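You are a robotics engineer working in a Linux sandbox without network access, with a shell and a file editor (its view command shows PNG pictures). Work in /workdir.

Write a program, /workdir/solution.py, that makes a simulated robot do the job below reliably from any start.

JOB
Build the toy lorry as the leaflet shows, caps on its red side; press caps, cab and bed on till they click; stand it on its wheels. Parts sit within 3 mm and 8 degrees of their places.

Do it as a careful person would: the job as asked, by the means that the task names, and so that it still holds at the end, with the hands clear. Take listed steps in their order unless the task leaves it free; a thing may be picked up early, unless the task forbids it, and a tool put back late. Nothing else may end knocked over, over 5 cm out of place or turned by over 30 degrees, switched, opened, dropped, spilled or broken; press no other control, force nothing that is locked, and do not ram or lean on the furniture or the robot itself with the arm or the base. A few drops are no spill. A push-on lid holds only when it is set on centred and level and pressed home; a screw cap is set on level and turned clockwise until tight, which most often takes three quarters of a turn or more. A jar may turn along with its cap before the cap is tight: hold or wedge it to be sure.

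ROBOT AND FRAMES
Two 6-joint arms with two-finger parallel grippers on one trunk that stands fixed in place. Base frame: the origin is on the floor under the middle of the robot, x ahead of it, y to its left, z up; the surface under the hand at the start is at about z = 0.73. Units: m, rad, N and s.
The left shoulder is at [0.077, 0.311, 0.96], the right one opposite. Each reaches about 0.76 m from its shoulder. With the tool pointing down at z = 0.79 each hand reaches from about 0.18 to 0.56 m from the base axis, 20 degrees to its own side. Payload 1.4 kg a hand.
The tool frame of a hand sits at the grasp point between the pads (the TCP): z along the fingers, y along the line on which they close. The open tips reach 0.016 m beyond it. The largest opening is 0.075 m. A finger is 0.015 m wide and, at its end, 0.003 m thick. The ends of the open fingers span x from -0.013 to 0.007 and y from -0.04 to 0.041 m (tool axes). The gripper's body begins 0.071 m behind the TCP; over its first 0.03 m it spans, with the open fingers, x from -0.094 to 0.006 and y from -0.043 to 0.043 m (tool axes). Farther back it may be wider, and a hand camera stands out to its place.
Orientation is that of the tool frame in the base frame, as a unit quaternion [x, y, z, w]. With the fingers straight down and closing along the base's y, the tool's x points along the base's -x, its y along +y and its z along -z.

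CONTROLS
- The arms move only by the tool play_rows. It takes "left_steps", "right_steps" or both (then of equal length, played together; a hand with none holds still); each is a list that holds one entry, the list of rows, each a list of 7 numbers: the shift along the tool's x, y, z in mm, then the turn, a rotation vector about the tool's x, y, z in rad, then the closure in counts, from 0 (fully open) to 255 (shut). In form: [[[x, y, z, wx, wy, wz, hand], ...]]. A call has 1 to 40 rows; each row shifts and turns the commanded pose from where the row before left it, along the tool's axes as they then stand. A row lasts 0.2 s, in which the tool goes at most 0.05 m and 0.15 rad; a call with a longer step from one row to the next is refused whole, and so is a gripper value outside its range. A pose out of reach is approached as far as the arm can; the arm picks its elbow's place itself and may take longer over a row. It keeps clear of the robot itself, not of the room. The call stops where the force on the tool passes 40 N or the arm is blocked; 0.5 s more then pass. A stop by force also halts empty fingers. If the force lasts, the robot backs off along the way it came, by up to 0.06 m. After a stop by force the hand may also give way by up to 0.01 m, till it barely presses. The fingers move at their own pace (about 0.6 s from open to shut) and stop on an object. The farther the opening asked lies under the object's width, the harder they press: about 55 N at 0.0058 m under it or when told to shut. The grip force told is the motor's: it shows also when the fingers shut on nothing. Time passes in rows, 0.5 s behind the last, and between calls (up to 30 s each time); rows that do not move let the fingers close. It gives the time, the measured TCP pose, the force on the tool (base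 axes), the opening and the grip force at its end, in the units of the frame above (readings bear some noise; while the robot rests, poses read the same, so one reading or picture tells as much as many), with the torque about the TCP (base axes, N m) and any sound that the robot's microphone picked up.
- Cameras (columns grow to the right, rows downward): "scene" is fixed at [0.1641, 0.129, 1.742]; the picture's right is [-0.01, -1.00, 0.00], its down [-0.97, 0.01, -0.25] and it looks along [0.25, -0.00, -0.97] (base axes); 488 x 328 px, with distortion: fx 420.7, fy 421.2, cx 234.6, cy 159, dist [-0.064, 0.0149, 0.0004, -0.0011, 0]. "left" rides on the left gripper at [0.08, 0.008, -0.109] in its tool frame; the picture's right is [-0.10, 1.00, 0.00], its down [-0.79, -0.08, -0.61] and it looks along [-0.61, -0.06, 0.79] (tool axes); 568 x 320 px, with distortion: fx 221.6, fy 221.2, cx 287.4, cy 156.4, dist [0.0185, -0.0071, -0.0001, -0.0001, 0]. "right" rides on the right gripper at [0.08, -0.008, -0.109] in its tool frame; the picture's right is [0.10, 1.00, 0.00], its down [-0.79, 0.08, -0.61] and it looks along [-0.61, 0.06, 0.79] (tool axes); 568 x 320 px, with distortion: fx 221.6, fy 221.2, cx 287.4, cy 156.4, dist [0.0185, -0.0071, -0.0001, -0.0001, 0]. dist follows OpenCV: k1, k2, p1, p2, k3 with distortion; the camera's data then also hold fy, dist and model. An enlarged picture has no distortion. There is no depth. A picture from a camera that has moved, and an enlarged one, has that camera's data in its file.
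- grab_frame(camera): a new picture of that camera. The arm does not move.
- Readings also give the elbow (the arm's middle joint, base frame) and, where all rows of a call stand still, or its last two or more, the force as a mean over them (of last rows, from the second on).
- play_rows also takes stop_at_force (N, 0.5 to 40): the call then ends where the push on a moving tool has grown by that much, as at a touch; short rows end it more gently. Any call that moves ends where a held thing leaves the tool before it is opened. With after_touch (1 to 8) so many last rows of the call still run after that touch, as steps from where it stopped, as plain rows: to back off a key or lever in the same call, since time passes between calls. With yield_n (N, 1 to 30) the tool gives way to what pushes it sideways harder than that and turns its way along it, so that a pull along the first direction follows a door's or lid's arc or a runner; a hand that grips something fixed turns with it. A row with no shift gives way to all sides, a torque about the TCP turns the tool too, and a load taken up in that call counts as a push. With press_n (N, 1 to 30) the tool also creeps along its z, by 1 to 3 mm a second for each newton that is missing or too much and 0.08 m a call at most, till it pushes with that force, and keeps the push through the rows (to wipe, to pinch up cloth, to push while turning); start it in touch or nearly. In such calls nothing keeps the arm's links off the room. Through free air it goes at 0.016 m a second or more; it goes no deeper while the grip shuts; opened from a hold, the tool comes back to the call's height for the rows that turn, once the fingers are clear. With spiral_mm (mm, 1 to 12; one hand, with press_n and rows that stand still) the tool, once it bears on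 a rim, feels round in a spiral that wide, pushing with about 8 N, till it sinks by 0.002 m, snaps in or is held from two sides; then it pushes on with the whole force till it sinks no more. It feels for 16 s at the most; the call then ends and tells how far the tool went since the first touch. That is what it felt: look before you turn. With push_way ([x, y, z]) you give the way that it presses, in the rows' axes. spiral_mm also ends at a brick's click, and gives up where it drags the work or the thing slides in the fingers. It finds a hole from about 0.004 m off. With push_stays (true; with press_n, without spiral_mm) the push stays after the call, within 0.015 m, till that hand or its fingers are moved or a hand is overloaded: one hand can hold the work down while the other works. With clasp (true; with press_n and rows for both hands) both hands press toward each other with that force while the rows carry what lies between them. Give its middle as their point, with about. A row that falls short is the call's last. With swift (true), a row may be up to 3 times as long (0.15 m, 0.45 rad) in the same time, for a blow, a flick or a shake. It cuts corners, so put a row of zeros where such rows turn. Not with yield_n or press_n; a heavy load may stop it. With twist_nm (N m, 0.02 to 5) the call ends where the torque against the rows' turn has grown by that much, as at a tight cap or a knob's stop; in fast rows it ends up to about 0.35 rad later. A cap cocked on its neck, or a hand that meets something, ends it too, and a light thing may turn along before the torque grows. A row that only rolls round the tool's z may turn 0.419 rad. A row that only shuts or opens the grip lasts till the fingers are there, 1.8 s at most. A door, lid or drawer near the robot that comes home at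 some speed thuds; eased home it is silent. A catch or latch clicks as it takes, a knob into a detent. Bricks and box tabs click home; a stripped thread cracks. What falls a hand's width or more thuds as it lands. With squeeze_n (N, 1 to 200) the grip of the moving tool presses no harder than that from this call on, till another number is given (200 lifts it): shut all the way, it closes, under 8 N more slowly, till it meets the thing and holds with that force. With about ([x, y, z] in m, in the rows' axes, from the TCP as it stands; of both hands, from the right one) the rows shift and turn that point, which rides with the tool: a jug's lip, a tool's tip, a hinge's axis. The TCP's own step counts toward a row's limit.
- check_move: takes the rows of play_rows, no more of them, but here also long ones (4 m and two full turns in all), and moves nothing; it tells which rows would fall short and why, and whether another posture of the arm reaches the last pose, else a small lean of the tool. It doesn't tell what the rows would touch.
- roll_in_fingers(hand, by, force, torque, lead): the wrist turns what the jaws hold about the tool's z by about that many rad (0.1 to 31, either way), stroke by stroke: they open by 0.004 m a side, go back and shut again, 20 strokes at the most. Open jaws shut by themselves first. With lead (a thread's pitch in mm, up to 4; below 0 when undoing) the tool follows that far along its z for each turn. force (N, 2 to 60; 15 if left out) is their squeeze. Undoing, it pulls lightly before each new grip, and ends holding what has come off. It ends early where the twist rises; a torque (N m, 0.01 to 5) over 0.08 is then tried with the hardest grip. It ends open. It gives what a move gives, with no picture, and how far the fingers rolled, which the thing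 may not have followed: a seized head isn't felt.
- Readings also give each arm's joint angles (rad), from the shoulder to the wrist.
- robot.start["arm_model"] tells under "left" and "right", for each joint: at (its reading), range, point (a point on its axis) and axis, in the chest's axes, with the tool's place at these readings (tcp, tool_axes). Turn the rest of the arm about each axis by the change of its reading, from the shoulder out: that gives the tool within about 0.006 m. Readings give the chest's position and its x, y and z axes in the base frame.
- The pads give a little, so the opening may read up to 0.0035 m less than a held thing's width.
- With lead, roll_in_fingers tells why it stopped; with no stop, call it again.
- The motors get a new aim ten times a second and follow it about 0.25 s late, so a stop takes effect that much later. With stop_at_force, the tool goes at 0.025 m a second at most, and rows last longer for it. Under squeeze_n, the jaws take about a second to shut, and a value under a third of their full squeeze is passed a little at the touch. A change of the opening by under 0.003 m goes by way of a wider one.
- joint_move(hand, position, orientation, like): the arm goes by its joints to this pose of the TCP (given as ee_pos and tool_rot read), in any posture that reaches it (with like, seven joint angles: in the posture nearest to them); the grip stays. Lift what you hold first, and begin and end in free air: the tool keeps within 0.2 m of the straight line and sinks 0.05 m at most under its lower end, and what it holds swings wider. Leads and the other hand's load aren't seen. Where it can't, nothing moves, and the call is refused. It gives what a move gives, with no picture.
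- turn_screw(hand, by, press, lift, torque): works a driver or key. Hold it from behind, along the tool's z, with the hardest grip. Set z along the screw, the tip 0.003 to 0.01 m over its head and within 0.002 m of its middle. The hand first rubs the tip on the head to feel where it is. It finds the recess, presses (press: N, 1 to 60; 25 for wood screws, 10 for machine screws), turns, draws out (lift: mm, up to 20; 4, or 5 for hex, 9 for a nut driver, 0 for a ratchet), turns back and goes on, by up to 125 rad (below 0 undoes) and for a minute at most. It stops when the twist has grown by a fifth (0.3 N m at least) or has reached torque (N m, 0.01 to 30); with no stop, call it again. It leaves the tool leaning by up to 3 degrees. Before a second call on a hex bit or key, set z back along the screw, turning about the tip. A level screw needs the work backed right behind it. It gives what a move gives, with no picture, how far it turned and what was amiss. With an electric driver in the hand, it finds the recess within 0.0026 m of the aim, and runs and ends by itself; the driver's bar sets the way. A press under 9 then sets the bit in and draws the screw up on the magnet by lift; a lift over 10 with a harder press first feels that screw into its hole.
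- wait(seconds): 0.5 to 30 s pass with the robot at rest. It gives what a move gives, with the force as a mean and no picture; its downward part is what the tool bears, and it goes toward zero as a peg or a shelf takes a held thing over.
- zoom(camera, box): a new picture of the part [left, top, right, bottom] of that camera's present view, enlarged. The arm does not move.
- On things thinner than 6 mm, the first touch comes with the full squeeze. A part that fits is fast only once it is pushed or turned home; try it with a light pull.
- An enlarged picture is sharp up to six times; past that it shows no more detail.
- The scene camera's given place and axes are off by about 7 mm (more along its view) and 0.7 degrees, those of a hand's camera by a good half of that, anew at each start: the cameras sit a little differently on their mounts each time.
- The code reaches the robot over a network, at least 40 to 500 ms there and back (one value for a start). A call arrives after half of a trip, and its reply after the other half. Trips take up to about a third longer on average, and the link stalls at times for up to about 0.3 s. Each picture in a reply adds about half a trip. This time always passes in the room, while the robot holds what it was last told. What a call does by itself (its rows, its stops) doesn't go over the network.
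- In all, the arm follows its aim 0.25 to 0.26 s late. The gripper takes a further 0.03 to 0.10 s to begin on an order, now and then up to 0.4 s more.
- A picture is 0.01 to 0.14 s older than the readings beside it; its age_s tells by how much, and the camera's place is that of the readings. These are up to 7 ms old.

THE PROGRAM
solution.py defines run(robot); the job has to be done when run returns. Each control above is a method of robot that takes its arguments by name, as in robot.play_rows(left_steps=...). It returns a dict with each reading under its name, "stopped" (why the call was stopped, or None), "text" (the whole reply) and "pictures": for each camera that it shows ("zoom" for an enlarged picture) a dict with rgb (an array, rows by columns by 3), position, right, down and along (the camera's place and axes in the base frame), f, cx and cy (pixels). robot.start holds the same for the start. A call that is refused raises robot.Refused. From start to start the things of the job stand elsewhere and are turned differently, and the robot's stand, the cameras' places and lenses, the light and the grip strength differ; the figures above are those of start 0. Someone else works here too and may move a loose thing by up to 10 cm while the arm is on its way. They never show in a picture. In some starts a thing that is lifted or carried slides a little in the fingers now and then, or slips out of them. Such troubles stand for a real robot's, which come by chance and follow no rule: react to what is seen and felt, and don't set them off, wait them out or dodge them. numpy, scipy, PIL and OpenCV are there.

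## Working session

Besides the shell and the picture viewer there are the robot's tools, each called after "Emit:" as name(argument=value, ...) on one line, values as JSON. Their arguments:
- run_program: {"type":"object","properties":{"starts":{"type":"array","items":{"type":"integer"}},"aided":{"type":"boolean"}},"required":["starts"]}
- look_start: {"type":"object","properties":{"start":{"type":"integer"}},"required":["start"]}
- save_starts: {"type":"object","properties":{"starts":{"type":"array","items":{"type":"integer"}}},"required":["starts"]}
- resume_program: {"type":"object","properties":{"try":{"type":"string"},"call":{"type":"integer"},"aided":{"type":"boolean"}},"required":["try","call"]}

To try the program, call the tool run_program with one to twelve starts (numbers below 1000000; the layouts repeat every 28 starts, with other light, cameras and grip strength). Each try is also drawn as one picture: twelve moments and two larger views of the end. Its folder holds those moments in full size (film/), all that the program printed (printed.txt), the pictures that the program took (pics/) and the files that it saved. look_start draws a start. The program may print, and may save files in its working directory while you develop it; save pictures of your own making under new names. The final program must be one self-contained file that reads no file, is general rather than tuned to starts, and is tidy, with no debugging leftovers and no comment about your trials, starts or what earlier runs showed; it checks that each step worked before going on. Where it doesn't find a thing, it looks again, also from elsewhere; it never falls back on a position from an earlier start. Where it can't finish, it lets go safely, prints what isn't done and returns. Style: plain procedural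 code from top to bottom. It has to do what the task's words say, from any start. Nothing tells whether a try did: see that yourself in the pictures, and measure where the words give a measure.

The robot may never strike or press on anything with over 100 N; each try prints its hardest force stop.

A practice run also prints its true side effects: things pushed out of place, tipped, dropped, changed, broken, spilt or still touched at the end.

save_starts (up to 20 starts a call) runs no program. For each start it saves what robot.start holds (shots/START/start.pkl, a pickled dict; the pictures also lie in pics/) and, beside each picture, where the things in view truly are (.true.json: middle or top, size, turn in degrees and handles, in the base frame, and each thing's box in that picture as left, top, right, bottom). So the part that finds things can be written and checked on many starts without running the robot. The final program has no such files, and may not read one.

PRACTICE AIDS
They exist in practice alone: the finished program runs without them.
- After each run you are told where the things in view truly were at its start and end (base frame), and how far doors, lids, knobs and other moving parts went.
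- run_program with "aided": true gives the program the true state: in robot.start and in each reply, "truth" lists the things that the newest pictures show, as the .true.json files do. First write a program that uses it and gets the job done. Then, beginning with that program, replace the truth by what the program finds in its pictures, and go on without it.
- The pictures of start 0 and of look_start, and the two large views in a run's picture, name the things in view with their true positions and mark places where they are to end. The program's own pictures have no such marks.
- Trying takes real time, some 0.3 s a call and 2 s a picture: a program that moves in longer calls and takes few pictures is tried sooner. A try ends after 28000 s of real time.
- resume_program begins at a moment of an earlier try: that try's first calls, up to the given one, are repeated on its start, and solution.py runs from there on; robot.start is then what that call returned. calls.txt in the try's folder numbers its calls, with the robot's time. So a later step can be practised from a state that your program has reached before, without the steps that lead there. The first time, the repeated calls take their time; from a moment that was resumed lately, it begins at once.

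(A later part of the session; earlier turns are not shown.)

Emit:
run_program(starts=[171,169,173,174,175,177,179,180,182,183,184,185], aided=true)

```text
start 171: the program ran to its end; ended at 772 s after 567 calls; force stops 0; side effects: none; picture: runs/046_start171/film.png
truly, at the start (base frame, m): lorry chassis middle [0.364, 0.115, 0.742], turned 80.0 degrees; steel axle middle [0.55, 0.065, 0.799], turned -90.0 degrees; toy wheel middle [0.657, 0.397, 0.737], turned -11.0 degrees; short spacer middle [0.536, 0.226, 0.737], turned 141.0 degrees; toy wheel middle [0.311, -0.018, 0.737], turned 6.0 degrees; short spacer middle [0.368, 0.44, 0.737], turned -149.0 degrees; steel axle middle [0.55, -0.045, 0.799], turned -90.0 degrees; toy wheel middle [0.496, 0.064, 0.737], turned 166.0 degrees; short spacer middle [0.546, 0.18, 0.737], turned -169.0 degrees; toy wheel middle [0.613, 0.036, 0.737], turned 61.0 degrees; short spacer middle [0.506, 0.141, 0.737], turned 81.0 degrees; red cap middle [0.44, -0.013, 0.737], turned -97.0 degrees; red cap middle [0.431, -0.094, 0.737], turned 154.0 degrees; lorry cab middle [0.59, -0.324, 0.755], turned -8.0 degrees; load bed middle [0.426, -0.182, 0.744], turned 117.0 degrees
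truly, at the end (base frame, m): lorry chassis middle [0.38, 0.006, 0.758], turned 0.0 degrees; steel axle middle [0.434, 0.006, 0.755], turned 180.0 degrees; toy wheel middle [0.434, -0.038, 0.756], turned 180.0 degrees; short spacer middle [0.325, -0.024, 0.755], turned 0.0 degrees; toy wheel middle [0.325, -0.038, 0.756], turned -180.0 degrees; short spacer middle [0.435, -0.024, 0.755], turned 0.0 degrees; steel axle middle [0.325, 0.006, 0.755], turned -180.0 degrees; toy wheel middle [0.435, 0.05, 0.756], turned 0.0 degrees; short spacer middle [0.435, 0.036, 0.755], turned -180.0 degrees; toy wheel middle [0.324, 0.05, 0.756], turned 0.0 degrees; short spacer middle [0.324, 0.036, 0.755], turned 0.0 degrees; red cap middle [0.325, -0.052, 0.755], turned -180.0 degrees; red cap middle [0.434, -0.052, 0.755], turned -180.0 degrees; lorry cab middle [0.433, 0.006, 0.789], turned 0.0 degrees; load bed middle [0.347, 0.006, 0.778], turned 180.0 degrees
Setback: the chassis is not where it was.
The lorry is built and stands on its wheels.

start 169: the program ran to its end; ended at 1258 s after 657 calls; force stops 0; side effects: none; picture: runs/046_start169/film.png
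truly, at the start (base frame, m): lorry chassis middle [0.284, -0.062, 0.742], turned -48.0 degrees; steel axle middle [0.45, 0.165, 0.799], turned -90.0 degrees; toy wheel middle [0.323, 0.34, 0.737], turned 83.0 degrees; short spacer middle [0.338, 0.277, 0.737], turned 94.0 degrees; toy wheel middle [0.267, 0.232, 0.737], turned 114.0 degrees; short spacer middle [0.417, 0.281, 0.737], turned 154.0 degrees; steel axle middle [0.45, 0.055, 0.799], turned -90.0 degrees; toy wheel middle [0.394, 0.112, 0.737], turned 17.0 degrees; short spacer middle [0.175, 0.348, 0.737], turned -147.0 degrees; toy wheel middle [0.487, 0.466, 0.737], turned 55.0 degrees; short spacer middle [0.583, 0.19, 0.737], turned 36.0 degrees; red cap middle [0.28, 0.162, 0.737], turned 40.0 degrees; red cap middle [0.361, -0.299, 0.737], turned -85.0 degrees; lorry cab middle [0.465, -0.188, 0.755], turned -94.0 degrees; load bed middle [0.227, -0.318, 0.744], turned -22.0 degrees; leaflet middle [0.718, 0.143, 0.863], turned -88.0 degrees
truly, at the end (base frame, m): lorry chassis middle [0.317, -0.024, 0.758], turned 120.0 degrees; steel axle middle [0.289, 0.024, 0.755], turned -60.0 degrees; toy wheel middle [0.382, -0.05, 0.756], turned 120.0 degrees; short spacer middle [0.37, -0.057, 0.755], turned 120.0 degrees; toy wheel middle [0.252, 0.002, 0.756], turned 120.0 degrees; short spacer middle [0.264, 0.009, 0.755], turned 120.0 degrees; steel axle middle [0.344, -0.071, 0.755], turned -61.0 degrees; toy wheel middle [0.306, -0.093, 0.756], turned -59.0 degrees; short spacer middle [0.319, -0.086, 0.755], turned 120.0 degrees; toy wheel middle [0.326, 0.046, 0.756], turned 120.0 degrees; short spacer middle [0.314, 0.039, 0.755], turned 120.0 degrees; red cap middle [0.395, -0.043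, 0.756], turned 119.0 degrees; lorry cab middle [0.29, 0.022, 0.789], turned 120.0 degrees; load bed middle [0.333, -0.052, 0.778], turned -60.0 degrees
Setback: the cap is not where it was.
The lorry is built and stands on its wheels.

start 173: the program ran to its end; ended at 889 s after 626 calls; force stops 0; side effects: none; picture: runs/046_start173/film.png
truly, at the start (base frame, m): lorry chassis middle [0.372, 0.005, 0.742], turned 65.0 degrees; steel axle middle [0.5, 0.015, 0.799], turned -90.0 degrees; toy wheel middle [0.435, 0.399, 0.737], turned 13.0 degrees; short spacer middle [0.416, -0.113, 0.737], turned 157.0 degrees; toy wheel middle [0.54, 0.239, 0.737], turned 167.0 degrees; short spacer middle [0.423, -0.214, 0.737], turned 119.0 degrees; steel axle middle [0.5, -0.095, 0.799], turned -90.0 degrees; toy wheel middle [0.449, 0.297, 0.737], turned 172.0 degrees; toy wheel middle [0.365, 0.231, 0.737], turned 24.0 degrees; short spacer middle [0.575, 0.012, 0.737], turned -98.0 degrees; red cap middle [0.407, -0.294, 0.737], turned -151.0 degrees; red cap middle [0.501, -0.199, 0.737], turned -24.0 degrees; lorry cab middle [0.338, -0.211, 0.755], turned -152.0 degrees; load bed middle [0.412, -0.359, 0.744], turned 176.0 degrees; leaflet middle [0.727, -0.038, 0.863], turned -96.0 degrees
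truly, at the end (base frame, m): lorry chassis middle [0.366, -0.001, 0.758], turned 91.0 degrees; steel axle middle [0.366, 0.053, 0.755], turned -89.0 degrees; toy wheel middle [0.409, 0.054, 0.756], turned -89.0 degrees; short spacer middle [0.337, -0.057, 0.755], turned 91.0 degrees; toy wheel middle [0.323, -0.057, 0.756], turned 90.0 degrees; short spacer middle [0.397, -0.056, 0.755], turned 90.0 degrees; steel axle middle [0.367, -0.057, 0.755], turned -90.0 degrees; toy wheel middle [0.411, -0.056, 0.756], turned 90.0 degrees; short spacer middle [0.395, 0.054, 0.755], turned 91.0 degrees; toy wheel middle [0.322, 0.053, 0.756], turned 91.0 degrees; short spacer middle [0.336, 0.053, 0.755], turned -89.0 degrees; red cap middle [0.424, 0.054, 0.755], turned -89.0 degrees; red cap middle [0.425, -0.056, 0.755], turned -90.0 degrees; lorry cab middle [0.365, 0.052, 0.789], turned 91.0 degrees; load bed middle [0.366, -0.034, 0.778], turned -90.0 degrees
The lorry is built and stands on its wheels.

start 174: the program ran to its end; ended at 768 s after 565 calls; force stops 0; side effects: none; picture: runs/046_start174/film.png
truly, at the start (base frame, m): lorry chassis middle [0.393, 0.073, 0.742], turned 66.0 degrees; steel axle middle [0.5, 0.065, 0.799], turned -90.0 degrees; toy wheel middle [0.393, 0.368, 0.737], turned 92.0 degrees; short spacer middle [0.419, -0.072, 0.737], turned -29.0 degrees; toy wheel middle [0.302, 0.295, 0.737], turned 48.0 degrees; steel axle middle [0.5, -0.045, 0.799], turned -90.0 degrees; toy wheel middle [0.288, 0.083, 0.737], turned -176.0 degrees; short spacer middle [0.28, -0.027, 0.737], turned -140.0 degrees; toy wheel middle [0.53, 0.278, 0.737], turned -2.0 degrees; short spacer middle [0.397, 0.2, 0.737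], turned 19.0 degrees; red cap middle [0.407, -0.363, 0.737], turned -89.0 degrees; red cap middle [0.378, -0.056, 0.737], turned -92.0 degrees; lorry cab middle [0.288, -0.321, 0.755], turned 169.0 degrees; load bed middle [0.318, -0.116, 0.744], turned 83.0 degrees; leaflet middle [0.738, 0.125, 0.863], turned -92.0 degrees
truly, at the end (base frame, m): lorry chassis middle [0.359, 0.085, 0.758], turned -91.0 degrees; steel axle middle [0.359, 0.03, 0.755], turned 89.0 degrees; toy wheel middle [0.315, 0.031, 0.756], turned -91.0 degrees; short spacer middle [0.389, 0.14, 0.755], turned 89.0 degrees; toy wheel middle [0.316, 0.141, 0.756], turned -92.0 degrees; short spacer middle [0.329, 0.031, 0.755], turned -91.0 degrees; steel axle middle [0.36, 0.14, 0.755], turned 89.0 degrees; toy wheel middle [0.403, 0.14, 0.756], turned 89.0 degrees; short spacer middle [0.33, 0.141, 0.755], turned 89.0 degrees; toy wheel middle [0.401, 0.03, 0.756], turned -92.0 degrees; short spacer middle [0.387, 0.03, 0.755], turned -92.0 degrees; red cap middle [0.301, 0.141, 0.755], turned 89.0 degrees; red cap middle [0.3, 0.032, 0.755], turned 89.0 degrees; lorry cab middle [0.358, 0.033, 0.789], turned -91.0 degrees; load bed middle [0.36, 0.118, 0.778], turned 89.0 degrees
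Setback: the cap has slipped out of the fingers.
The lorry is built and stands on its wheels.

start 175: the program ran to its end; ended at 865 s after 528 calls; force stops 0; side effects: none; picture: runs/046_start175/film.png
truly, at the start (base frame, m): lorry chassis middle [0.431, 0.031, 0.742], turned 137.0 degrees; steel axle middle [0.484, 0.152, 0.799], turned -45.0 degrees; toy wheel middle [0.426, 0.131, 0.737], turned 131.0 degrees; short spacer middle [0.381, 0.171, 0.737], turned -170.0 degrees; toy wheel middle [0.241, 0.26, 0.737], turned -115.0 degrees; short spacer middle [0.485, 0.273, 0.737], turned -135.0 degrees; steel axle middle [0.562, 0.074, 0.799], turned -45.0 degrees; toy wheel middle [0.358, 0.239, 0.737], turned -122.0 degrees; short spacer middle [0.547, 0.203, 0.737], turned 132.0 degrees; toy wheel middle [0.325, -0.015, 0.737], turned 7.0 degrees; short spacer middle [0.257, 0.193, 0.737], turned -79.0 degrees; red cap middle [0.685, 0.023, 0.737], turned -33.0 degrees; red cap middle [0.508, -0.164, 0.737], turned 90.0 degrees; lorry cab middle [0.408, -0.086, 0.755], turned -141.0 degrees; load bed middle [0.617, -0.05, 0.744], turned 94.0 degrees; leaflet middle [0.656, 0.31, 0.863], turned -49.0 degrees
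truly, at the end (base frame, m): lorry chassis middle [0.357, 0.08, 0.758], turned -60.0 degrees; steel axle middle [0.384, 0.032, 0.755], turned 120.0 degrees; toy wheel middle [0.367, 0.149, 0.756], turned -60.0 degrees; short spacer middle [0.41, 0.047, 0.755], turned -60.0 degrees; toy wheel middle [0.346, 0.01, 0.756], turned 120.0 degrees; short spacer middle [0.303, 0.112, 0.755], turned -60.0 degrees; steel axle middle [0.329, 0.127, 0.755], turned 120.0 degrees; toy wheel middle [0.422, 0.054, 0.756], turned 120.0 degrees; short spacer middle [0.355, 0.142, 0.755], turned -60.0 degrees; toy wheel middle [0.291, 0.105, 0.756], turned 120.0 degrees; short spacer middle [0.358, 0.017, 0.755], turned 120.0 degrees; red cap middle [0.278, 0.098, 0.756], turned 120.0 degrees; red cap middle [0.333, 0.003, 0.755], turned -60.0 degrees; lorry cab middle [0.383, 0.034, 0.789], turned -60.0 degrees; load bed middle [0.34, 0.108, 0.778], turned 120.0 degrees; small enamel tin middle [0.318, 0.728, 0.766], turned -45.0 degrees
The lorry is built and stands on its wheels.

start 177: the program ran to its end; ended at 843 s after 491 calls; force stops 0; side effects: none; picture: runs/046_start177/film.png
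truly, at the start (base frame, m): lorry chassis middle [0.369, 0.006, 0.742], turned -139.0 degrees; steel axle middle [0.5, 0.115, 0.799], turned -90.0 degrees; toy wheel middle [0.322, 0.164, 0.737], turned -168.0 degrees; short spacer middle [0.566, 0.411, 0.737], turned -126.0 degrees; toy wheel middle [0.59, 0.214, 0.737], turned -35.0 degrees; short spacer middle [0.473, -0.071, 0.737], turned -164.0 degrees; steel axle middle [0.5, 0.005, 0.799], turned -90.0 degrees; toy wheel middle [0.357, 0.289, 0.737], turned 17.0 degrees; short spacer middle [0.4, 0.221, 0.737], turned 69.0 degrees; toy wheel middle [0.423, 0.165, 0.737], turned -23.0 degrees; short spacer middle [0.596, 0.029, 0.737], turned 88.0 degrees; red cap middle [0.327, -0.334, 0.737], turned 72.0 degrees; red cap middle [0.23, -0.188, 0.737], turned -122.0 degrees; lorry cab middle [0.321, -0.245, 0.755], turned 29.0 degrees; load bed middle [0.562, -0.126, 0.744], turned 15.0 degrees
truly, at the end (base frame, m): lorry chassis middle [0.341, -0.004, 0.758], turned 90.0 degrees; steel axle middle [0.341, 0.051, 0.755], turned -90.0 degrees; toy wheel middle [0.384, -0.059, 0.756], turned -91.0 degrees; short spacer middle [0.371, 0.051, 0.755], turned -90.0 degrees; toy wheel middle [0.297, 0.052, 0.756], turned -91.0 degrees; short spacer middle [0.31, -0.059, 0.755], turned -90.0 degrees; steel axle middle [0.34, -0.059, 0.755], turned -90.0 degrees; toy wheel middle [0.385, 0.051, 0.756], turned 90.0 degrees; short spacer middle [0.311, 0.051, 0.755], turned 90.0 degrees; toy wheel middle [0.296, -0.058, 0.756], turned -91.0 degrees; short spacer middle [0.37, -0.059, 0.755], turned 90.0 degrees; red cap middle [0.399, 0.051, 0.755], turned 90.0 degrees; red cap middle [0.398, -0.059, 0.755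], turned -91.0 degrees; lorry cab middle [0.341, 0.049, 0.789], turned 89.0 degrees; load bed middle [0.341, -0.037, 0.778], turned 89.0 degrees
The lorry is built and stands on its wheels.

start 179: the program ran to its end; ended at 980 s after 612 calls; force stops 0; side effects: none; picture: runs/046_start179/film.png
truly, at the start (base frame, m): lorry chassis middle [0.375, 0.002, 0.742], turned 58.0 degrees; steel axle middle [0.555, 0.081, 0.799], turned -45.0 degrees; toy wheel middle [0.511, -0.23, 0.737], turned -128.0 degrees; short spacer middle [0.548, 0.162, 0.737], turned 88.0 degrees; toy wheel middle [0.213, 0.19, 0.737], turned -145.0 degrees; steel axle middle [0.633, 0.004, 0.799], turned -45.0 degrees; toy wheel middle [0.406, -0.121, 0.737], turned -105.0 degrees; short spacer middle [0.456, 0.124, 0.737], turned 170.0 degrees; toy wheel middle [0.337, 0.134, 0.737], turned 64.0 degrees; short spacer middle [0.369, 0.333, 0.737], turned 176.0 degrees; red cap middle [0.697, -0.33, 0.737], turned 163.0 degrees; red cap middle [0.629, -0.099, 0.737], turned -18.0 degrees; lorry cab middle [0.508, -0.025, 0.755], turned -22.0 degrees; load bed middle [0.775, -0.242, 0.744], turned 60.0 degrees
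truly, at the end (base frame, m): lorry chassis middle [0.363, 0.0, 0.758], turned 61.0 degrees; steel axle middle [0.39, 0.048, 0.755], turned -120.0 degrees; toy wheel middle [0.374, -0.069, 0.756], turned -119.0 degrees; short spacer middle [0.31, -0.033, 0.755], turned 61.0 degrees; toy wheel middle [0.428, 0.026, 0.756], turned -120.0 degrees; short spacer middle [0.416, 0.033, 0.755], turned -120.0 degrees; steel axle middle [0.336, -0.048, 0.755], turned -119.0 degrees; toy wheel middle [0.297, -0.026, 0.756], turned -119.0 degrees; short spacer middle [0.365, 0.062, 0.755], turned 60.0 degrees; toy wheel middle [0.352, 0.069, 0.756], turned 60.0 degrees; short spacer middle [0.362, -0.062, 0.755], turned 60.0 degrees; red cap middle [0.441, 0.019, 0.755], turned 60.0 degrees; red cap middle [0.386, -0.076, 0.756], turned -119.0 degrees; lorry cab middle [0.389, 0.046, 0.789], turned 61.0 degrees; load bed middle [0.347, -0.029, 0.778], turned 61.0 degrees; small enamel tin middle [0.389, 0.658, 0.766], turned -45.0 degrees
Setback: stopped in row 6 (right hand): the arm was blocked; the commanded pose is now the measured one.
The lorry is built and stands on its wheels.

start 180: the program ran to its end; ended at 711 s after 512 calls; force stops 0; side effects: none; picture: runs/046_start180/film.png
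truly, at the start (base frame, m): lorry chassis middle [0.301, 0.064, 0.742], turned 97.0 degrees; steel axle middle [0.5, 0.015, 0.799], turned -90.0 degrees; toy wheel middle [0.304, 0.256, 0.737], turned -126.0 degrees; short spacer middle [0.22, 0.229, 0.737], turned -77.0 degrees; toy wheel middle [0.305, 0.376, 0.737], turned -90.0 degrees; short spacer middle [0.371, 0.02, 0.737], turned -146.0 degrees; steel axle middle [0.5, -0.095, 0.799], turned -90.0 degrees; toy wheel middle [0.432, 0.251, 0.737], turned -26.0 degrees; short spacer middle [0.411, -0.032, 0.737], turned 56.0 degrees; toy wheel middle [0.449, 0.364, 0.737], turned -117.0 degrees; short spacer middle [0.541, 0.159, 0.737], turned -2.0 degrees; red cap middle [0.296, -0.152, 0.737], turned -92.0 degrees; red cap middle [0.396, -0.415, 0.737], turned -31.0 degrees; lorry cab middle [0.556, -0.304, 0.755], turned -41.0 degrees; load bed middle [0.353, -0.276, 0.744], turned 18.0 degrees; leaflet middle [0.674, 0.001, 0.863], turned -94.0 degrees
truly, at the end (base frame, m): lorry chassis middle [0.341, -0.004, 0.758], turned 90.0 degrees; steel axle middle [0.341, 0.051, 0.755], turned -90.0 degrees; toy wheel middle [0.297, 0.051, 0.756], turned -90.0 degrees; short spacer middle [0.371, 0.051, 0.755], turned 95.0 degrees; toy wheel middle [0.385, 0.051, 0.756], turned -90.0 degrees; short spacer middle [0.311, 0.051, 0.755], turned -90.0 degrees; steel axle middle [0.34, -0.059, 0.755], turned -90.0 degrees; toy wheel middle [0.297, -0.059, 0.756], turned -90.0 degrees; short spacer middle [0.311, -0.059, 0.755], turned 90.0 degrees; toy wheel middle [0.384, -0.059, 0.756], turned -90.0 degrees; short spacer middle [0.37, -0.059, 0.755], turned -90.0 degrees; red cap middle [0.399, -0.059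, 0.755], turned -90.0 degrees; red cap middle [0.399, 0.051, 0.755], turned 90.0 degrees; lorry cab middle [0.342, 0.049, 0.789], turned 90.0 degrees; load bed middle [0.341, -0.037, 0.778], turned 90.0 degrees
The lorry is built and stands on its wheels.

start 182: the program ran to its end; ended at 788 s after 498 calls; force stops 0; side effects: none; picture: runs/046_start182/film.png
truly, at the start (base frame, m): lorry chassis middle [0.36, 0.179, 0.742], turned 91.0 degrees; steel axle middle [0.5, 0.115, 0.799], turned -90.0 degrees; toy wheel middle [0.257, 0.422, 0.737], turned 177.0 degrees; short spacer middle [0.432, 0.231, 0.737], turned -130.0 degrees; toy wheel middle [0.508, 0.283, 0.737], turned -156.0 degrees; short spacer middle [0.354, 0.042, 0.737], turned -146.0 degrees; steel axle middle [0.5, 0.005, 0.799], turned -90.0 degrees; toy wheel middle [0.464, 0.44, 0.737], turned 108.0 degrees; short spacer middle [0.307, 0.299, 0.737], turned 116.0 degrees; toy wheel middle [0.377, 0.448, 0.737], turned 21.0 degrees; short spacer middle [0.493, 0.214, 0.737], turned 108.0 degrees; red cap middle [0.38, -0.154, 0.737], turned 130.0 degrees; red cap middle [0.484, -0.153, 0.737], turned -113.0 degrees; lorry cab middle [0.566, -0.087, 0.755], turned 126.0 degrees; load bed middle [0.33, -0.041, 0.744], turned 63.0 degrees
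truly, at the end (base frame, m): lorry chassis middle [0.338, 0.168, 0.758], turned 90.0 degrees; steel axle middle [0.337, 0.223, 0.755], turned -90.0 degrees; toy wheel middle [0.381, 0.224, 0.756], turned 90.0 degrees; short spacer middle [0.367, 0.114, 0.755], turned -90.0 degrees; toy wheel middle [0.294, 0.113, 0.756], turned 90.0 degrees; short spacer middle [0.308, 0.113, 0.755], turned -90.0 degrees; steel axle middle [0.338, 0.113, 0.755], turned -90.0 degrees; toy wheel middle [0.293, 0.223, 0.756], turned 90.0 degrees; short spacer middle [0.367, 0.223, 0.755], turned 91.0 degrees; toy wheel middle [0.381, 0.114, 0.756], turned -90.0 degrees; short spacer middle [0.308, 0.223, 0.755], turned 90.0 degrees; red cap middle [0.396, 0.114, 0.755], turned 90.0 degrees; red cap middle [0.396, 0.224, 0.755], turned -90.0 degrees; lorry cab middle [0.338, 0.221, 0.789], turned 90.0 degrees; load bed middle [0.338, 0.135, 0.778], turned 90.0 degrees
The lorry is built and stands on its wheels.

start 183: the program ran to its end; ended at 919 s after 626 calls; force stops 0; side effects: none; picture: runs/046_start183/film.png
truly, at the start (base frame, m): lorry chassis middle [0.345, 0.061, 0.742], turned 98.0 degrees; steel axle middle [0.6, 0.165, 0.799], turned -90.0 degrees; toy wheel middle [0.512, 0.471, 0.737], turned 42.0 degrees; short spacer middle [0.344, 0.174, 0.737], turned -61.0 degrees; toy wheel middle [0.457, 0.334, 0.737], turned -57.0 degrees; short spacer middle [0.528, 0.299, 0.737], turned 4.0 degrees; steel axle middle [0.6, 0.055, 0.799], turned -90.0 degrees; toy wheel middle [0.415, 0.247, 0.737], turned 107.0 degrees; short spacer middle [0.437, 0.185, 0.737], turned 130.0 degrees; toy wheel middle [0.714, 0.384, 0.737], turned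 -45.0 degrees; short spacer middle [0.39, 0.35, 0.737], turned 135.0 degrees; red cap middle [0.323, -0.058, 0.737], turned -8.0 degrees; red cap middle [0.602, -0.093, 0.737], turned 55.0 degrees; lorry cab middle [0.549, -0.069, 0.755], turned -99.0 degrees; load bed middle [0.482, 0.079, 0.744], turned 114.0 degrees
truly, at the end (base frame, m): lorry chassis middle [0.365, 0.026, 0.758], turned 90.0 degrees; steel axle middle [0.367, 0.081, 0.755], turned -91.0 degrees; toy wheel middle [0.41, 0.08, 0.756], turned 90.0 degrees; short spacer middle [0.396, -0.03, 0.755], turned -91.0 degrees; toy wheel middle [0.323, 0.081, 0.756], turned -90.0 degrees; short spacer middle [0.337, 0.081, 0.755], turned -91.0 degrees; steel axle middle [0.366, -0.029, 0.755], turned -91.0 degrees; toy wheel middle [0.322, -0.028, 0.756], turned 89.0 degrees; short spacer middle [0.336, -0.029, 0.755], turned 89.0 degrees; toy wheel middle [0.41, -0.03, 0.756], turned -91.0 degrees; short spacer middle [0.396, 0.08, 0.755], turned 89.0 degrees; red cap middle [0.424, -0.03, 0.755], turned 89.0 degrees; lorry cab middle [0.366, 0.079, 0.789], turned 90.0 degrees; load bed middle [0.365, -0.007, 0.778], turned 89.0 degrees
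Setback: the chassis has slipped out of the fingers.
The lorry is built and stands on its wheels.

start 184: the program ran to its end; ended at 783 s after 529 calls; force stops 0; side effects: none; picture: runs/046_start184/film.png
truly, at the start (base frame, m): lorry chassis middle [0.356, -0.294, 0.742], turned 167.0 degrees; steel axle middle [0.55, -0.035, 0.799], turned -90.0 degrees; toy wheel middle [0.398, -0.067, 0.737], turned -109.0 degrees; short spacer middle [0.492, 0.208, 0.737], turned -165.0 degrees; toy wheel middle [0.525, 0.087, 0.737], turned 131.0 degrees; short spacer middle [0.6, -0.078, 0.737], turned -130.0 degrees; steel axle middle [0.55, -0.145, 0.799], turned -90.0 degrees; toy wheel middle [0.553, 0.288, 0.737], turned 157.0 degrees; short spacer middle [0.388, 0.02, 0.737], turned 101.0 degrees; toy wheel middle [0.393, -0.173, 0.737], turned 167.0 degrees; short spacer middle [0.333, 0.014, 0.737], turned -30.0 degrees; red cap middle [0.477, -0.045, 0.737], turned -80.0 degrees; red cap middle [0.324, -0.436, 0.737], turned -119.0 degrees; lorry cab middle [0.52, -0.398, 0.755], turned 7.0 degrees; load bed middle [0.579, -0.292, 0.744], turned -163.0 degrees
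truly, at the end (base frame, m): lorry chassis middle [0.392, -0.053, 0.758], turned 90.0 degrees; steel axle middle [0.392, 0.002, 0.755], turned -90.0 degrees; toy wheel middle [0.348, 0.002, 0.756], turned -90.0 degrees; short spacer middle [0.422, 0.003, 0.755], turned 90.0 degrees; toy wheel middle [0.435, -0.108, 0.756], turned 90.0 degrees; short spacer middle [0.363, 0.002, 0.755], turned -90.0 degrees; steel axle middle [0.391, -0.108, 0.755], turned -90.0 degrees; toy wheel middle [0.436, 0.003, 0.756], turned 90.0 degrees; short spacer middle [0.362, -0.107, 0.755], turned 90.0 degrees; toy wheel middle [0.347, -0.107, 0.756], turned -90.0 degrees; short spacer middle [0.421, -0.108, 0.755], turned -90.0 degrees; red cap middle [0.45, -0.108, 0.755], turned -91.0 degrees; red cap middle [0.451, 0.003, 0.755], turned -90.0 degrees; lorry cab middle [0.392, 0.0, 0.789], turned 90.0 degrees; load bed middle [0.392, -0.086, 0.778], turned -90.0 degrees
The lorry is built and stands on its wheels.

start 185: the program ran to its end; ended at 839 s after 564 calls; force stops 0; side effects: none; picture: runs/046_start185/film.png
truly, at the start (base frame, m): lorry chassis middle [0.367, 0.094, 0.742], turned 80.0 degrees; steel axle middle [0.5, 0.115, 0.799], turned -90.0 degrees; toy wheel middle [0.381, -0.041, 0.737], turned 173.0 degrees; short spacer middle [0.251, -0.031, 0.737], turned 22.0 degrees; toy wheel middle [0.582, 0.099, 0.737], turned -179.0 degrees; short spacer middle [0.295, 0.394, 0.737], turned 118.0 degrees; steel axle middle [0.5, 0.005, 0.799], turned -90.0 degrees; toy wheel middle [0.338, 0.277, 0.737], turned 125.0 degrees; short spacer middle [0.509, 0.478, 0.737], turned -116.0 degrees; toy wheel middle [0.659, 0.298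, 0.737], turned 95.0 degrees; short spacer middle [0.554, 0.213, 0.737], turned -41.0 degrees; red cap middle [0.587, -0.089, 0.737], turned 179.0 degrees; red cap middle [0.559, 0.047, 0.737], turned -64.0 degrees; lorry cab middle [0.411, -0.242, 0.755], turned 113.0 degrees; load bed middle [0.307, -0.138, 0.744], turned 172.0 degrees
truly, at the end (base frame, m): lorry chassis middle [0.343, 0.047, 0.758], turned 90.0 degrees; steel axle middle [0.343, 0.102, 0.755], turned -89.0 degrees; toy wheel middle [0.299, -0.009, 0.756], turned -90.0 degrees; short spacer middle [0.313, 0.101, 0.755], turned 91.0 degrees; toy wheel middle [0.386, -0.008, 0.756], turned 90.0 degrees; short spacer middle [0.372, -0.008, 0.755], turned 90.0 degrees; steel axle middle [0.342, -0.009, 0.755], turned -90.0 degrees; toy wheel middle [0.299, 0.101, 0.756], turned 91.0 degrees; short spacer middle [0.372, 0.102, 0.755], turned -89.0 degrees; toy wheel middle [0.387, 0.103, 0.756], turned 90.0 degrees; short spacer middle [0.313, -0.009, 0.755], turned -90.0 degrees; red cap middle [0.401, -0.008, 0.755], turned -90.0 degrees; lorry cab middle [0.342, 0.1, 0.789], turned 90.0 degrees; load bed middle [0.343, 0.014, 0.778], turned -90.0 degrees
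The lorry is built and stands on its wheels.
```

```bash
cd /workdir; grep -n -B25 -A25 "SETBACK" runs/046_start179/log.txt | cut -c1-230; grep -n "blocked" runs/046_start179/texts.txt | cut -c1-900
```

```text
218- 377   581 HEARD heard: snap
219- 378   582  push 0 F [-2.1 -0.4  1.3] at [  0.2  -5.7 102.5]
220- 379   584  push 0 F [2.  1.  1.2] at 
221- 382   589 STEP 12 fit_on_axle cap 1 0.1015 cpu 84
222- 382   589 MOVE cost 5.1 ('cap', 'axle') cpu 0
223- 382   589 PICK cap right [ 697.5 -332.4  730.1] up [0. 0. 1.] dir 0 gripcost 0.0 w12
224- 385   595  at lean 40 q [-4. 64. 53. 20. -3. -0.] | cap+1.00/2.2 bed+0.99/2.2
225- 386   595  check True tool z 74 | cap+0.94/1.9
226- 388   599  check True tool z 34 | cap+0.89/0.8
227- 390   601  check True tool z 26 | cap+0.88/0.9
228- 392   604  settled 2 [ 0.2  0.3 -1.4]
229- 393   604  check True tool z 21 | cap+0.88/1.1
230- 393   604  settled 0 [-0.1 -0.1 -0.1]
231- 396   608  held 11.2 [-0.5  0.   0.8] [-0.  -1.2  0. ] (0.92, 1.74, 0.54)
232- 396   608 PUT cap on axle
233- 398   613  at lean 39 q [39. 58. 38. 43.  5.  9.] | whe+0.95/0.8 cha+0.88/0.4 whe+0.93/0.5 cap+1.00/0.3 cap+0.69/0.3
234- 401   617  in h32 miss [-0.9 -0.7  1.7]  err[ 1.1  0.5 -0.2] tilt1/0 | whe+0.93/1.3 axl+0.79/0.4 cap+0.97/0.3
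235- 403   619  in h21 miss [ 0.7 -0.1  4.2]  err[1.6 0.7 0.2] tilt2/0 | whe+0.96/1.8 axl+0.81/0.7 cap+0.89/0.2
236- 405   621  in h15 miss [ 0.5 -0.4 -0.6]  err[1.8 1.1 0.1] tilt1/0 | whe+0.94/2.0 axl+0.75/0.4 cap+0.82/0.3
237- 405   621  settled 0 [ 0.5 -0.4 -1.6]
238- 407   625  push 7 F [0.8 0.8 6.8] at [  1.7 -10.  108. ]
239- 407   625  height 6.3 of 10.5 side [5.5 7.6] turn [ 1.6 -1.4  0.1] F [0.8 0.8 6.8]
240- 408   627  push 11 F [ 0.   0.2 10. ] at [  2.4  -5.3 105.4]
241- 408   627  height 3.9 of 10.5 side [1.9 5.1] turn [ 0.8 -0.6  0.3] F [ 0.   0.2 10. ]
242- 409   630 STOPPED stopped in row 6 (right hand): the arm was blocked; the commanded pose is now the measured one
243: 409   630 SETBACK stopped in row 6 (right hand): the arm was blocked; the commanded pose is now the measured one
244- 410   631  push 0 F [-1.4 -1.5  0.8] at [  0.8  -6.6 111. ]
245- 411   634 PUT cap on table
246- 414   641  at lean 39 q [ 44.  25. 125.  -9.  -1.   2.] | whe+1.00/0.6 whe+0.80/0.5 cab+0.69/0.9 cha+0.90/0.6 jig+1.00/0.9 whe+0.82/0.9 cap+1.00/0.1 cap+1.00/0.3
247- 417   644  in h32 miss [2.5 0.6 2.7]  | cap+0.78/0.3
248- 419   646  in h10 miss [0.6 0.1 0.7]  | cap+0.76/0.5
249- 421   650  push 0 F [ 0.5 -0.2  0.4] at 
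250- 423   654 MOVE cost 2.9 ('cap', 'axle') cpu 1
251- 423   654 PICK cap left [375.   0. 730.] up [0. 0. 1.] dir 0 gripcost 0.0 w12
252- 427   665  at lean 30 q [-44.  32. 111.   8.   1.   3.] | whe+1.00/1.0 whe+0.85/0.6 cab+0.71/0.9 cha+0.93/1.0 jig+0.98/0.5 whe+1.00/1.4 whe+1.00/0.7 cap+1.00/0.8 cap+1.00/0.2
253- 428   665  check True tool z 69 | cap+0.99/1.9
254- 430   669  check True tool z 37 | cap+0.96/1.2
255- 432   671  check True tool z 28 | cap+0.95/0.6
256- 433   673  settled 1 [-0.7 -1.2  0.5]
257- 434   673  check True tool z 21 | cap+0.91/1.1
258- 434   673  settled 0 [-0.3 -1.5  0.7]
259- 437   677  held 11.2 [-2.7  0.1 -1.1] [ 0.  -0.6  0. ] (0.95, 1.0, 0.41)
260- 437   677 PUT cap on axle
261- 439   681  at lean 29 q [-24.  46.  58.  48.   3.   8.] | whe+0.95/0.9 cab+0.39/0.3 cha+0.78/0.6 whe+0.92/1.0 cap+0.88/0.2 bed+1.00/0.2
262- 442   684  in h32 miss [2.6 0.9 3.3]  err[0.6 0.  0.2] tilt1/0 | whe+1.00/0.9 cha+1.00/1.5 whe+0.92/1.7 axl+0.90/0.5 cap+1.00/0.4 bed+1.00/1.1
263- 444   686  in h21 miss [1.  0.1 3.4]  err[ 0.1 -0.1  0.1] tilt1/0 | cha+1.00/1.1 whe+1.00/1.2 axl+0.86/0.9 cap+0.88/0.5
264- 446   688  in h15 miss [1.5 0.1 2. ]  err[ 0.6 -0.  -0.6] tilt1/0 | cha+1.00/0.7 whe+1.00/0.9 axl+0.96/0.4 cap+0.97/0.5
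265- 450   693  settled 4 [ 3.6 -0.9  3.6]
266- 452   697 HEARD heard: snap
267- 452   697  push 7 F [2.1 0.1 8.4] at [ -1.2   2.3 100.9]
268- 452   697  height -0.7 of 10.5 side [-0.9 -2.2] turn [-0.6 -0.6 -0.2] F [2.1 0.1 8.4]
5160:stopped in row 6 (right hand): the arm was blocked; the commanded pose is now the measured one
```

```bash
cd /workdir && grep -n -B14 -A22 "SETBACK" runs/046_start174/log.txt | cut -c1-230; echo ------; grep -n -B10 -A22 "SETBACK" runs/046_start183/log.txt | cut -c1-230
```

```text
215- 375   504 STEP 11 fit_on_axle cap 0 0.1015 cpu 127
216- 375   504 MOVE cost 2.1 ('cap', 'axle') cpu 1
217- 375   504 PICK cap right [379.2 -56.4 730.2] up [-0.  0.  1.] dir 0 gripcost 0.0 w12
218- 379   514  at lean 20 q [ 36.  31. 109.  21.  -3.  -2.] | whe+1.00/0.7 cha+0.98/0.3 jig+1.00/1.0 whe+1.00/0.7 cap+1.00/1.3
219- 380   514  check True tool z 69 | cap+1.00/2.2
220- 382   517  check True tool z 36 | cap+1.00/1.8
221- 384   518  check True tool z 26 | cap+0.92/1.1
222- 386   520  settled 2 [-0.6 -0.6 -0.4]
223- 387   520  check True tool z 20 | cap+0.92/1.7
224- 387   520  settled 0 [-0.  -0.9  0.8]
225- 390   523  held 11.0 [ 0.1  0.1 -0.7] [-0.2  0.1  0.1] (0.98, 1.53, 0.48)
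226- 390   523 PUT cap on axle
227- 391   526 STOPPED stopped in row 8 (right hand): the held thing left the tool; the commanded pose is now the measured one
228- 391   526 HEARD heard: thud
229: 391   526 SETBACK the cap has slipped out of the fingers
230- 391   526 MOVE cost 1.6 ('cap', 'axle') cpu 1
231- 391   526 PICK cap right [ 410.3 -366.5  730. ] up [ 0. -0.  1.] dir 0 gripcost 0.0 w12
232- 395   532  at lean 20 q [-11.  23. 121.  17.   1.  10.] | cap+1.00/0.2
233- 396   532  check True tool z 69 | cap+0.95/1.9
234- 398   534  check True tool z 35 | cap+0.98/1.6
235- 400   536  check True tool z 25 | cap+0.93/1.0
236- 402   538  settled 2 [ 0.2 -0.4 -0.1]
237- 403   538  check True tool z 21 | cap+0.96/1.8
238- 403   538  settled 0 [0.  0.3 0.4]
239- 406   541  held 11.2 [-0.4 -0.1 -0.1] [ 0.1  0.2 -0.1] (1.0, 0.74, 0.48)
240- 406   541 PUT cap on axle
241- 408   544  at lean 20 q [31. 48. 49. 65. 10. 35.] | cha+0.82/1.3 whe+0.93/0.4 whe+0.95/1.0 whe+1.00/0.7 cap+0.89/0.3
242- 411   546  in h32 miss [ 1.3 -0.1  7. ]  err[ 1.  -0.2 -0.5] tilt1/0 | cha+1.00/1.0 whe+0.98/1.0 axl+0.81/1.1 cap+0.97/0.6
243- 413   548  in h21 miss [1.7 0.4 5.8]  err[ 0.5  0.3 -0.3] tilt1/0 | cha+1.00/1.0 whe+0.99/1.8 axl+0.92/0.7 cap+0.98/0.3
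244- 415   549  in h15 miss [-0.7 -1.3 -2.2]  err[ 0.1  0.2 -0.3] tilt0/0 | cha+1.00/0.7 whe+1.00/0.8 axl+0.85/0.8 cap+1.00/0.3
245- 417   551  settled 2 [-0.1  0.1  1.2]
246- 419   554 HEARD heard: snap
247- 419   554  push 7 F [-0.9 -0.5  5.6] at [ -0.2   1.  100. ]
248- 419   554  height -1.5 of 10.5 side [-0.9 -0.1] turn [-0.2  0.4  0. ] F [-0.9 -0.5  5.6]
249- 420   555  push 0 F [-0.4  0.   1. ] at [  0.5  -0.  101.3]
250- 421   556  push 0 F [-0.5 -0.1 -0.1] at 
251- 424   560 STEP 12 fit_on_axle cap 1 0.1015 cpu 135
------
90- 181   259 MOVE cost 20.6 ('chassis', 'jig') cpu 2
91- 181   259 PICK chassis right [344.7  60.9 730.1] up [-0.  0.  1.] dir 15.0 gripcost 0.0 w44
92- 185   272  at lean 20 q [ 48.  47.  78.  48. -15. -51.] | bed+1.00/2.0 whe+1.00/1.3 cha+1.00/0.9 spa+1.00/0.2 whe+1.00/0.5
93- 186   272  check True tool z 78 | cha+1.00/0.9 spa+1.00/0.4
94- 188   275  check True tool z 46 | cha+1.00/0.6 spa+1.00/0.2
95- 190   277  check True tool z 26 | cha+1.00/1.0 spa+1.00/0.5
96- 194   281  settled 4 [-0.6 -0.2  0.4]
97- 195   281  check True tool z 21 | cha+1.00/1.6 spa+1.00/0.3
98- 195   281  settled 0 [0.2 0.8 0. ]
99- 197   285 STOPPED stopped in row 7 (right hand): the held thing left the tool; the commanded pose is now the measured one
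100: 197   285 SETBACK the chassis has slipped out of the fingers
101- 198   286  push 0 F [ 0.3 -0.1 -0.1] at 
102- 204   293 NOTICED chassis [341.   59.5   0. ] [ 0. -0.  1.] 1 (1.0, 0.04, 0.86)
103- 205   293 SEARCHED chassis 1 calls 5 cab27(550,-67) bed28(482,80) jig33(600,112) whe12(510,474) lea0(694,96) cap18(603,-91) cap10(324,-59) spa5(387,352) spa11(344,174) whe13(713,388) cha3(341,58)
104- 205   293 MOVE cost 19.9 ('chassis', 'jig') cpu 2
105- 205   293 PICK chassis right [341.3  58.5 730. ] up [-0.  0.  1.] dir 15.0 gripcost 0.0 w44
106- 208   300  at lean 20 q [ 48.  46.  81.  47. -16. -51.] | bed+1.00/1.3 whe+1.00/0.5 spa+1.00/0.5 whe+1.00/0.4 cha+0.95/0.5
107- 209   300  check True tool z 76 | spa+1.00/0.4 cha+1.00/0.9
108- 211   303  check True tool z 46 | spa+1.00/0.4 cha+1.00/0.4
109- 213   305  check True tool z 26 | spa+1.00/0.1 cha+1.00/0.8
110- 214   307  settled 1 [0.4 0.3 2.1]
111- 215   307  check True tool z 19 | cha+0.99/1.6
112- 215   307  settled 0 [1.3 1.4 1.8]
113- 218   311  held 43.7 [-1.8  0.  -1.3] [-0.  -0.1 -0. ] (0.98, 1.09, 0.68)
114- 218   311 PUT chassis on jig
115- 220   316  at lean 90 q [ 46.  68.  70. -43.  25. -92.] | whe+0.97/2.0 axl+0.85/1.1 axl+0.77/0.3 spa+0.75/0.3 whe+1.00/0.2 cha+0.88/1.0
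116- 223   320  in h106 miss [ 1.2 -0.1  1.5]  err[ 1.1  0.5 -1.7] tilt90/0 | whe+0.98/0.7 axl+0.83/0.8 axl+0.97/0.1 spa+1.00/0.3 spa+0.71/1.9 cha+0.90/0.2
117- 225   322  in h95 miss [0.7 1.7 1.5]  err[ 0.6  0.6 -0.7] tilt90/0 | jig+1.00/0.8 whe+0.96/0.4 whe+0.99/1.5 axl+0.87/0.7 axl+0.89/0.4 spa+1.00/0.5 spa+0.86/0.7 cha+0.89/0.3
118- 227   324  in h89 miss [-0.5  0.2 -1.6]  err[ 0.8  0.1 -0.5] tilt90/0 | whe+0.97/0.9 whe+0.99/1.1 axl+0.91/0.6 axl+0.90/0.4 spa+1.00/0.1 spa+0.81/0.7 cha+0.87/0.1
119- 231   329  settled 4 [-1.1  1.2  2.2]
120- 232   331  height 74.7 of 84.0 side [-0.7  0.3] turn [ 0.3 -0.4 -0. ] F [-1.  -2.   0.2]
121- 233   332  height 69.5 of 84.0 side [ 1.5 -1.4] turn [ 0.4 -0.  -0.1] F [-2.  -2.   1.4]
122- 235   335  push 0 F [-0.7  0.6 -0.6] at 
```

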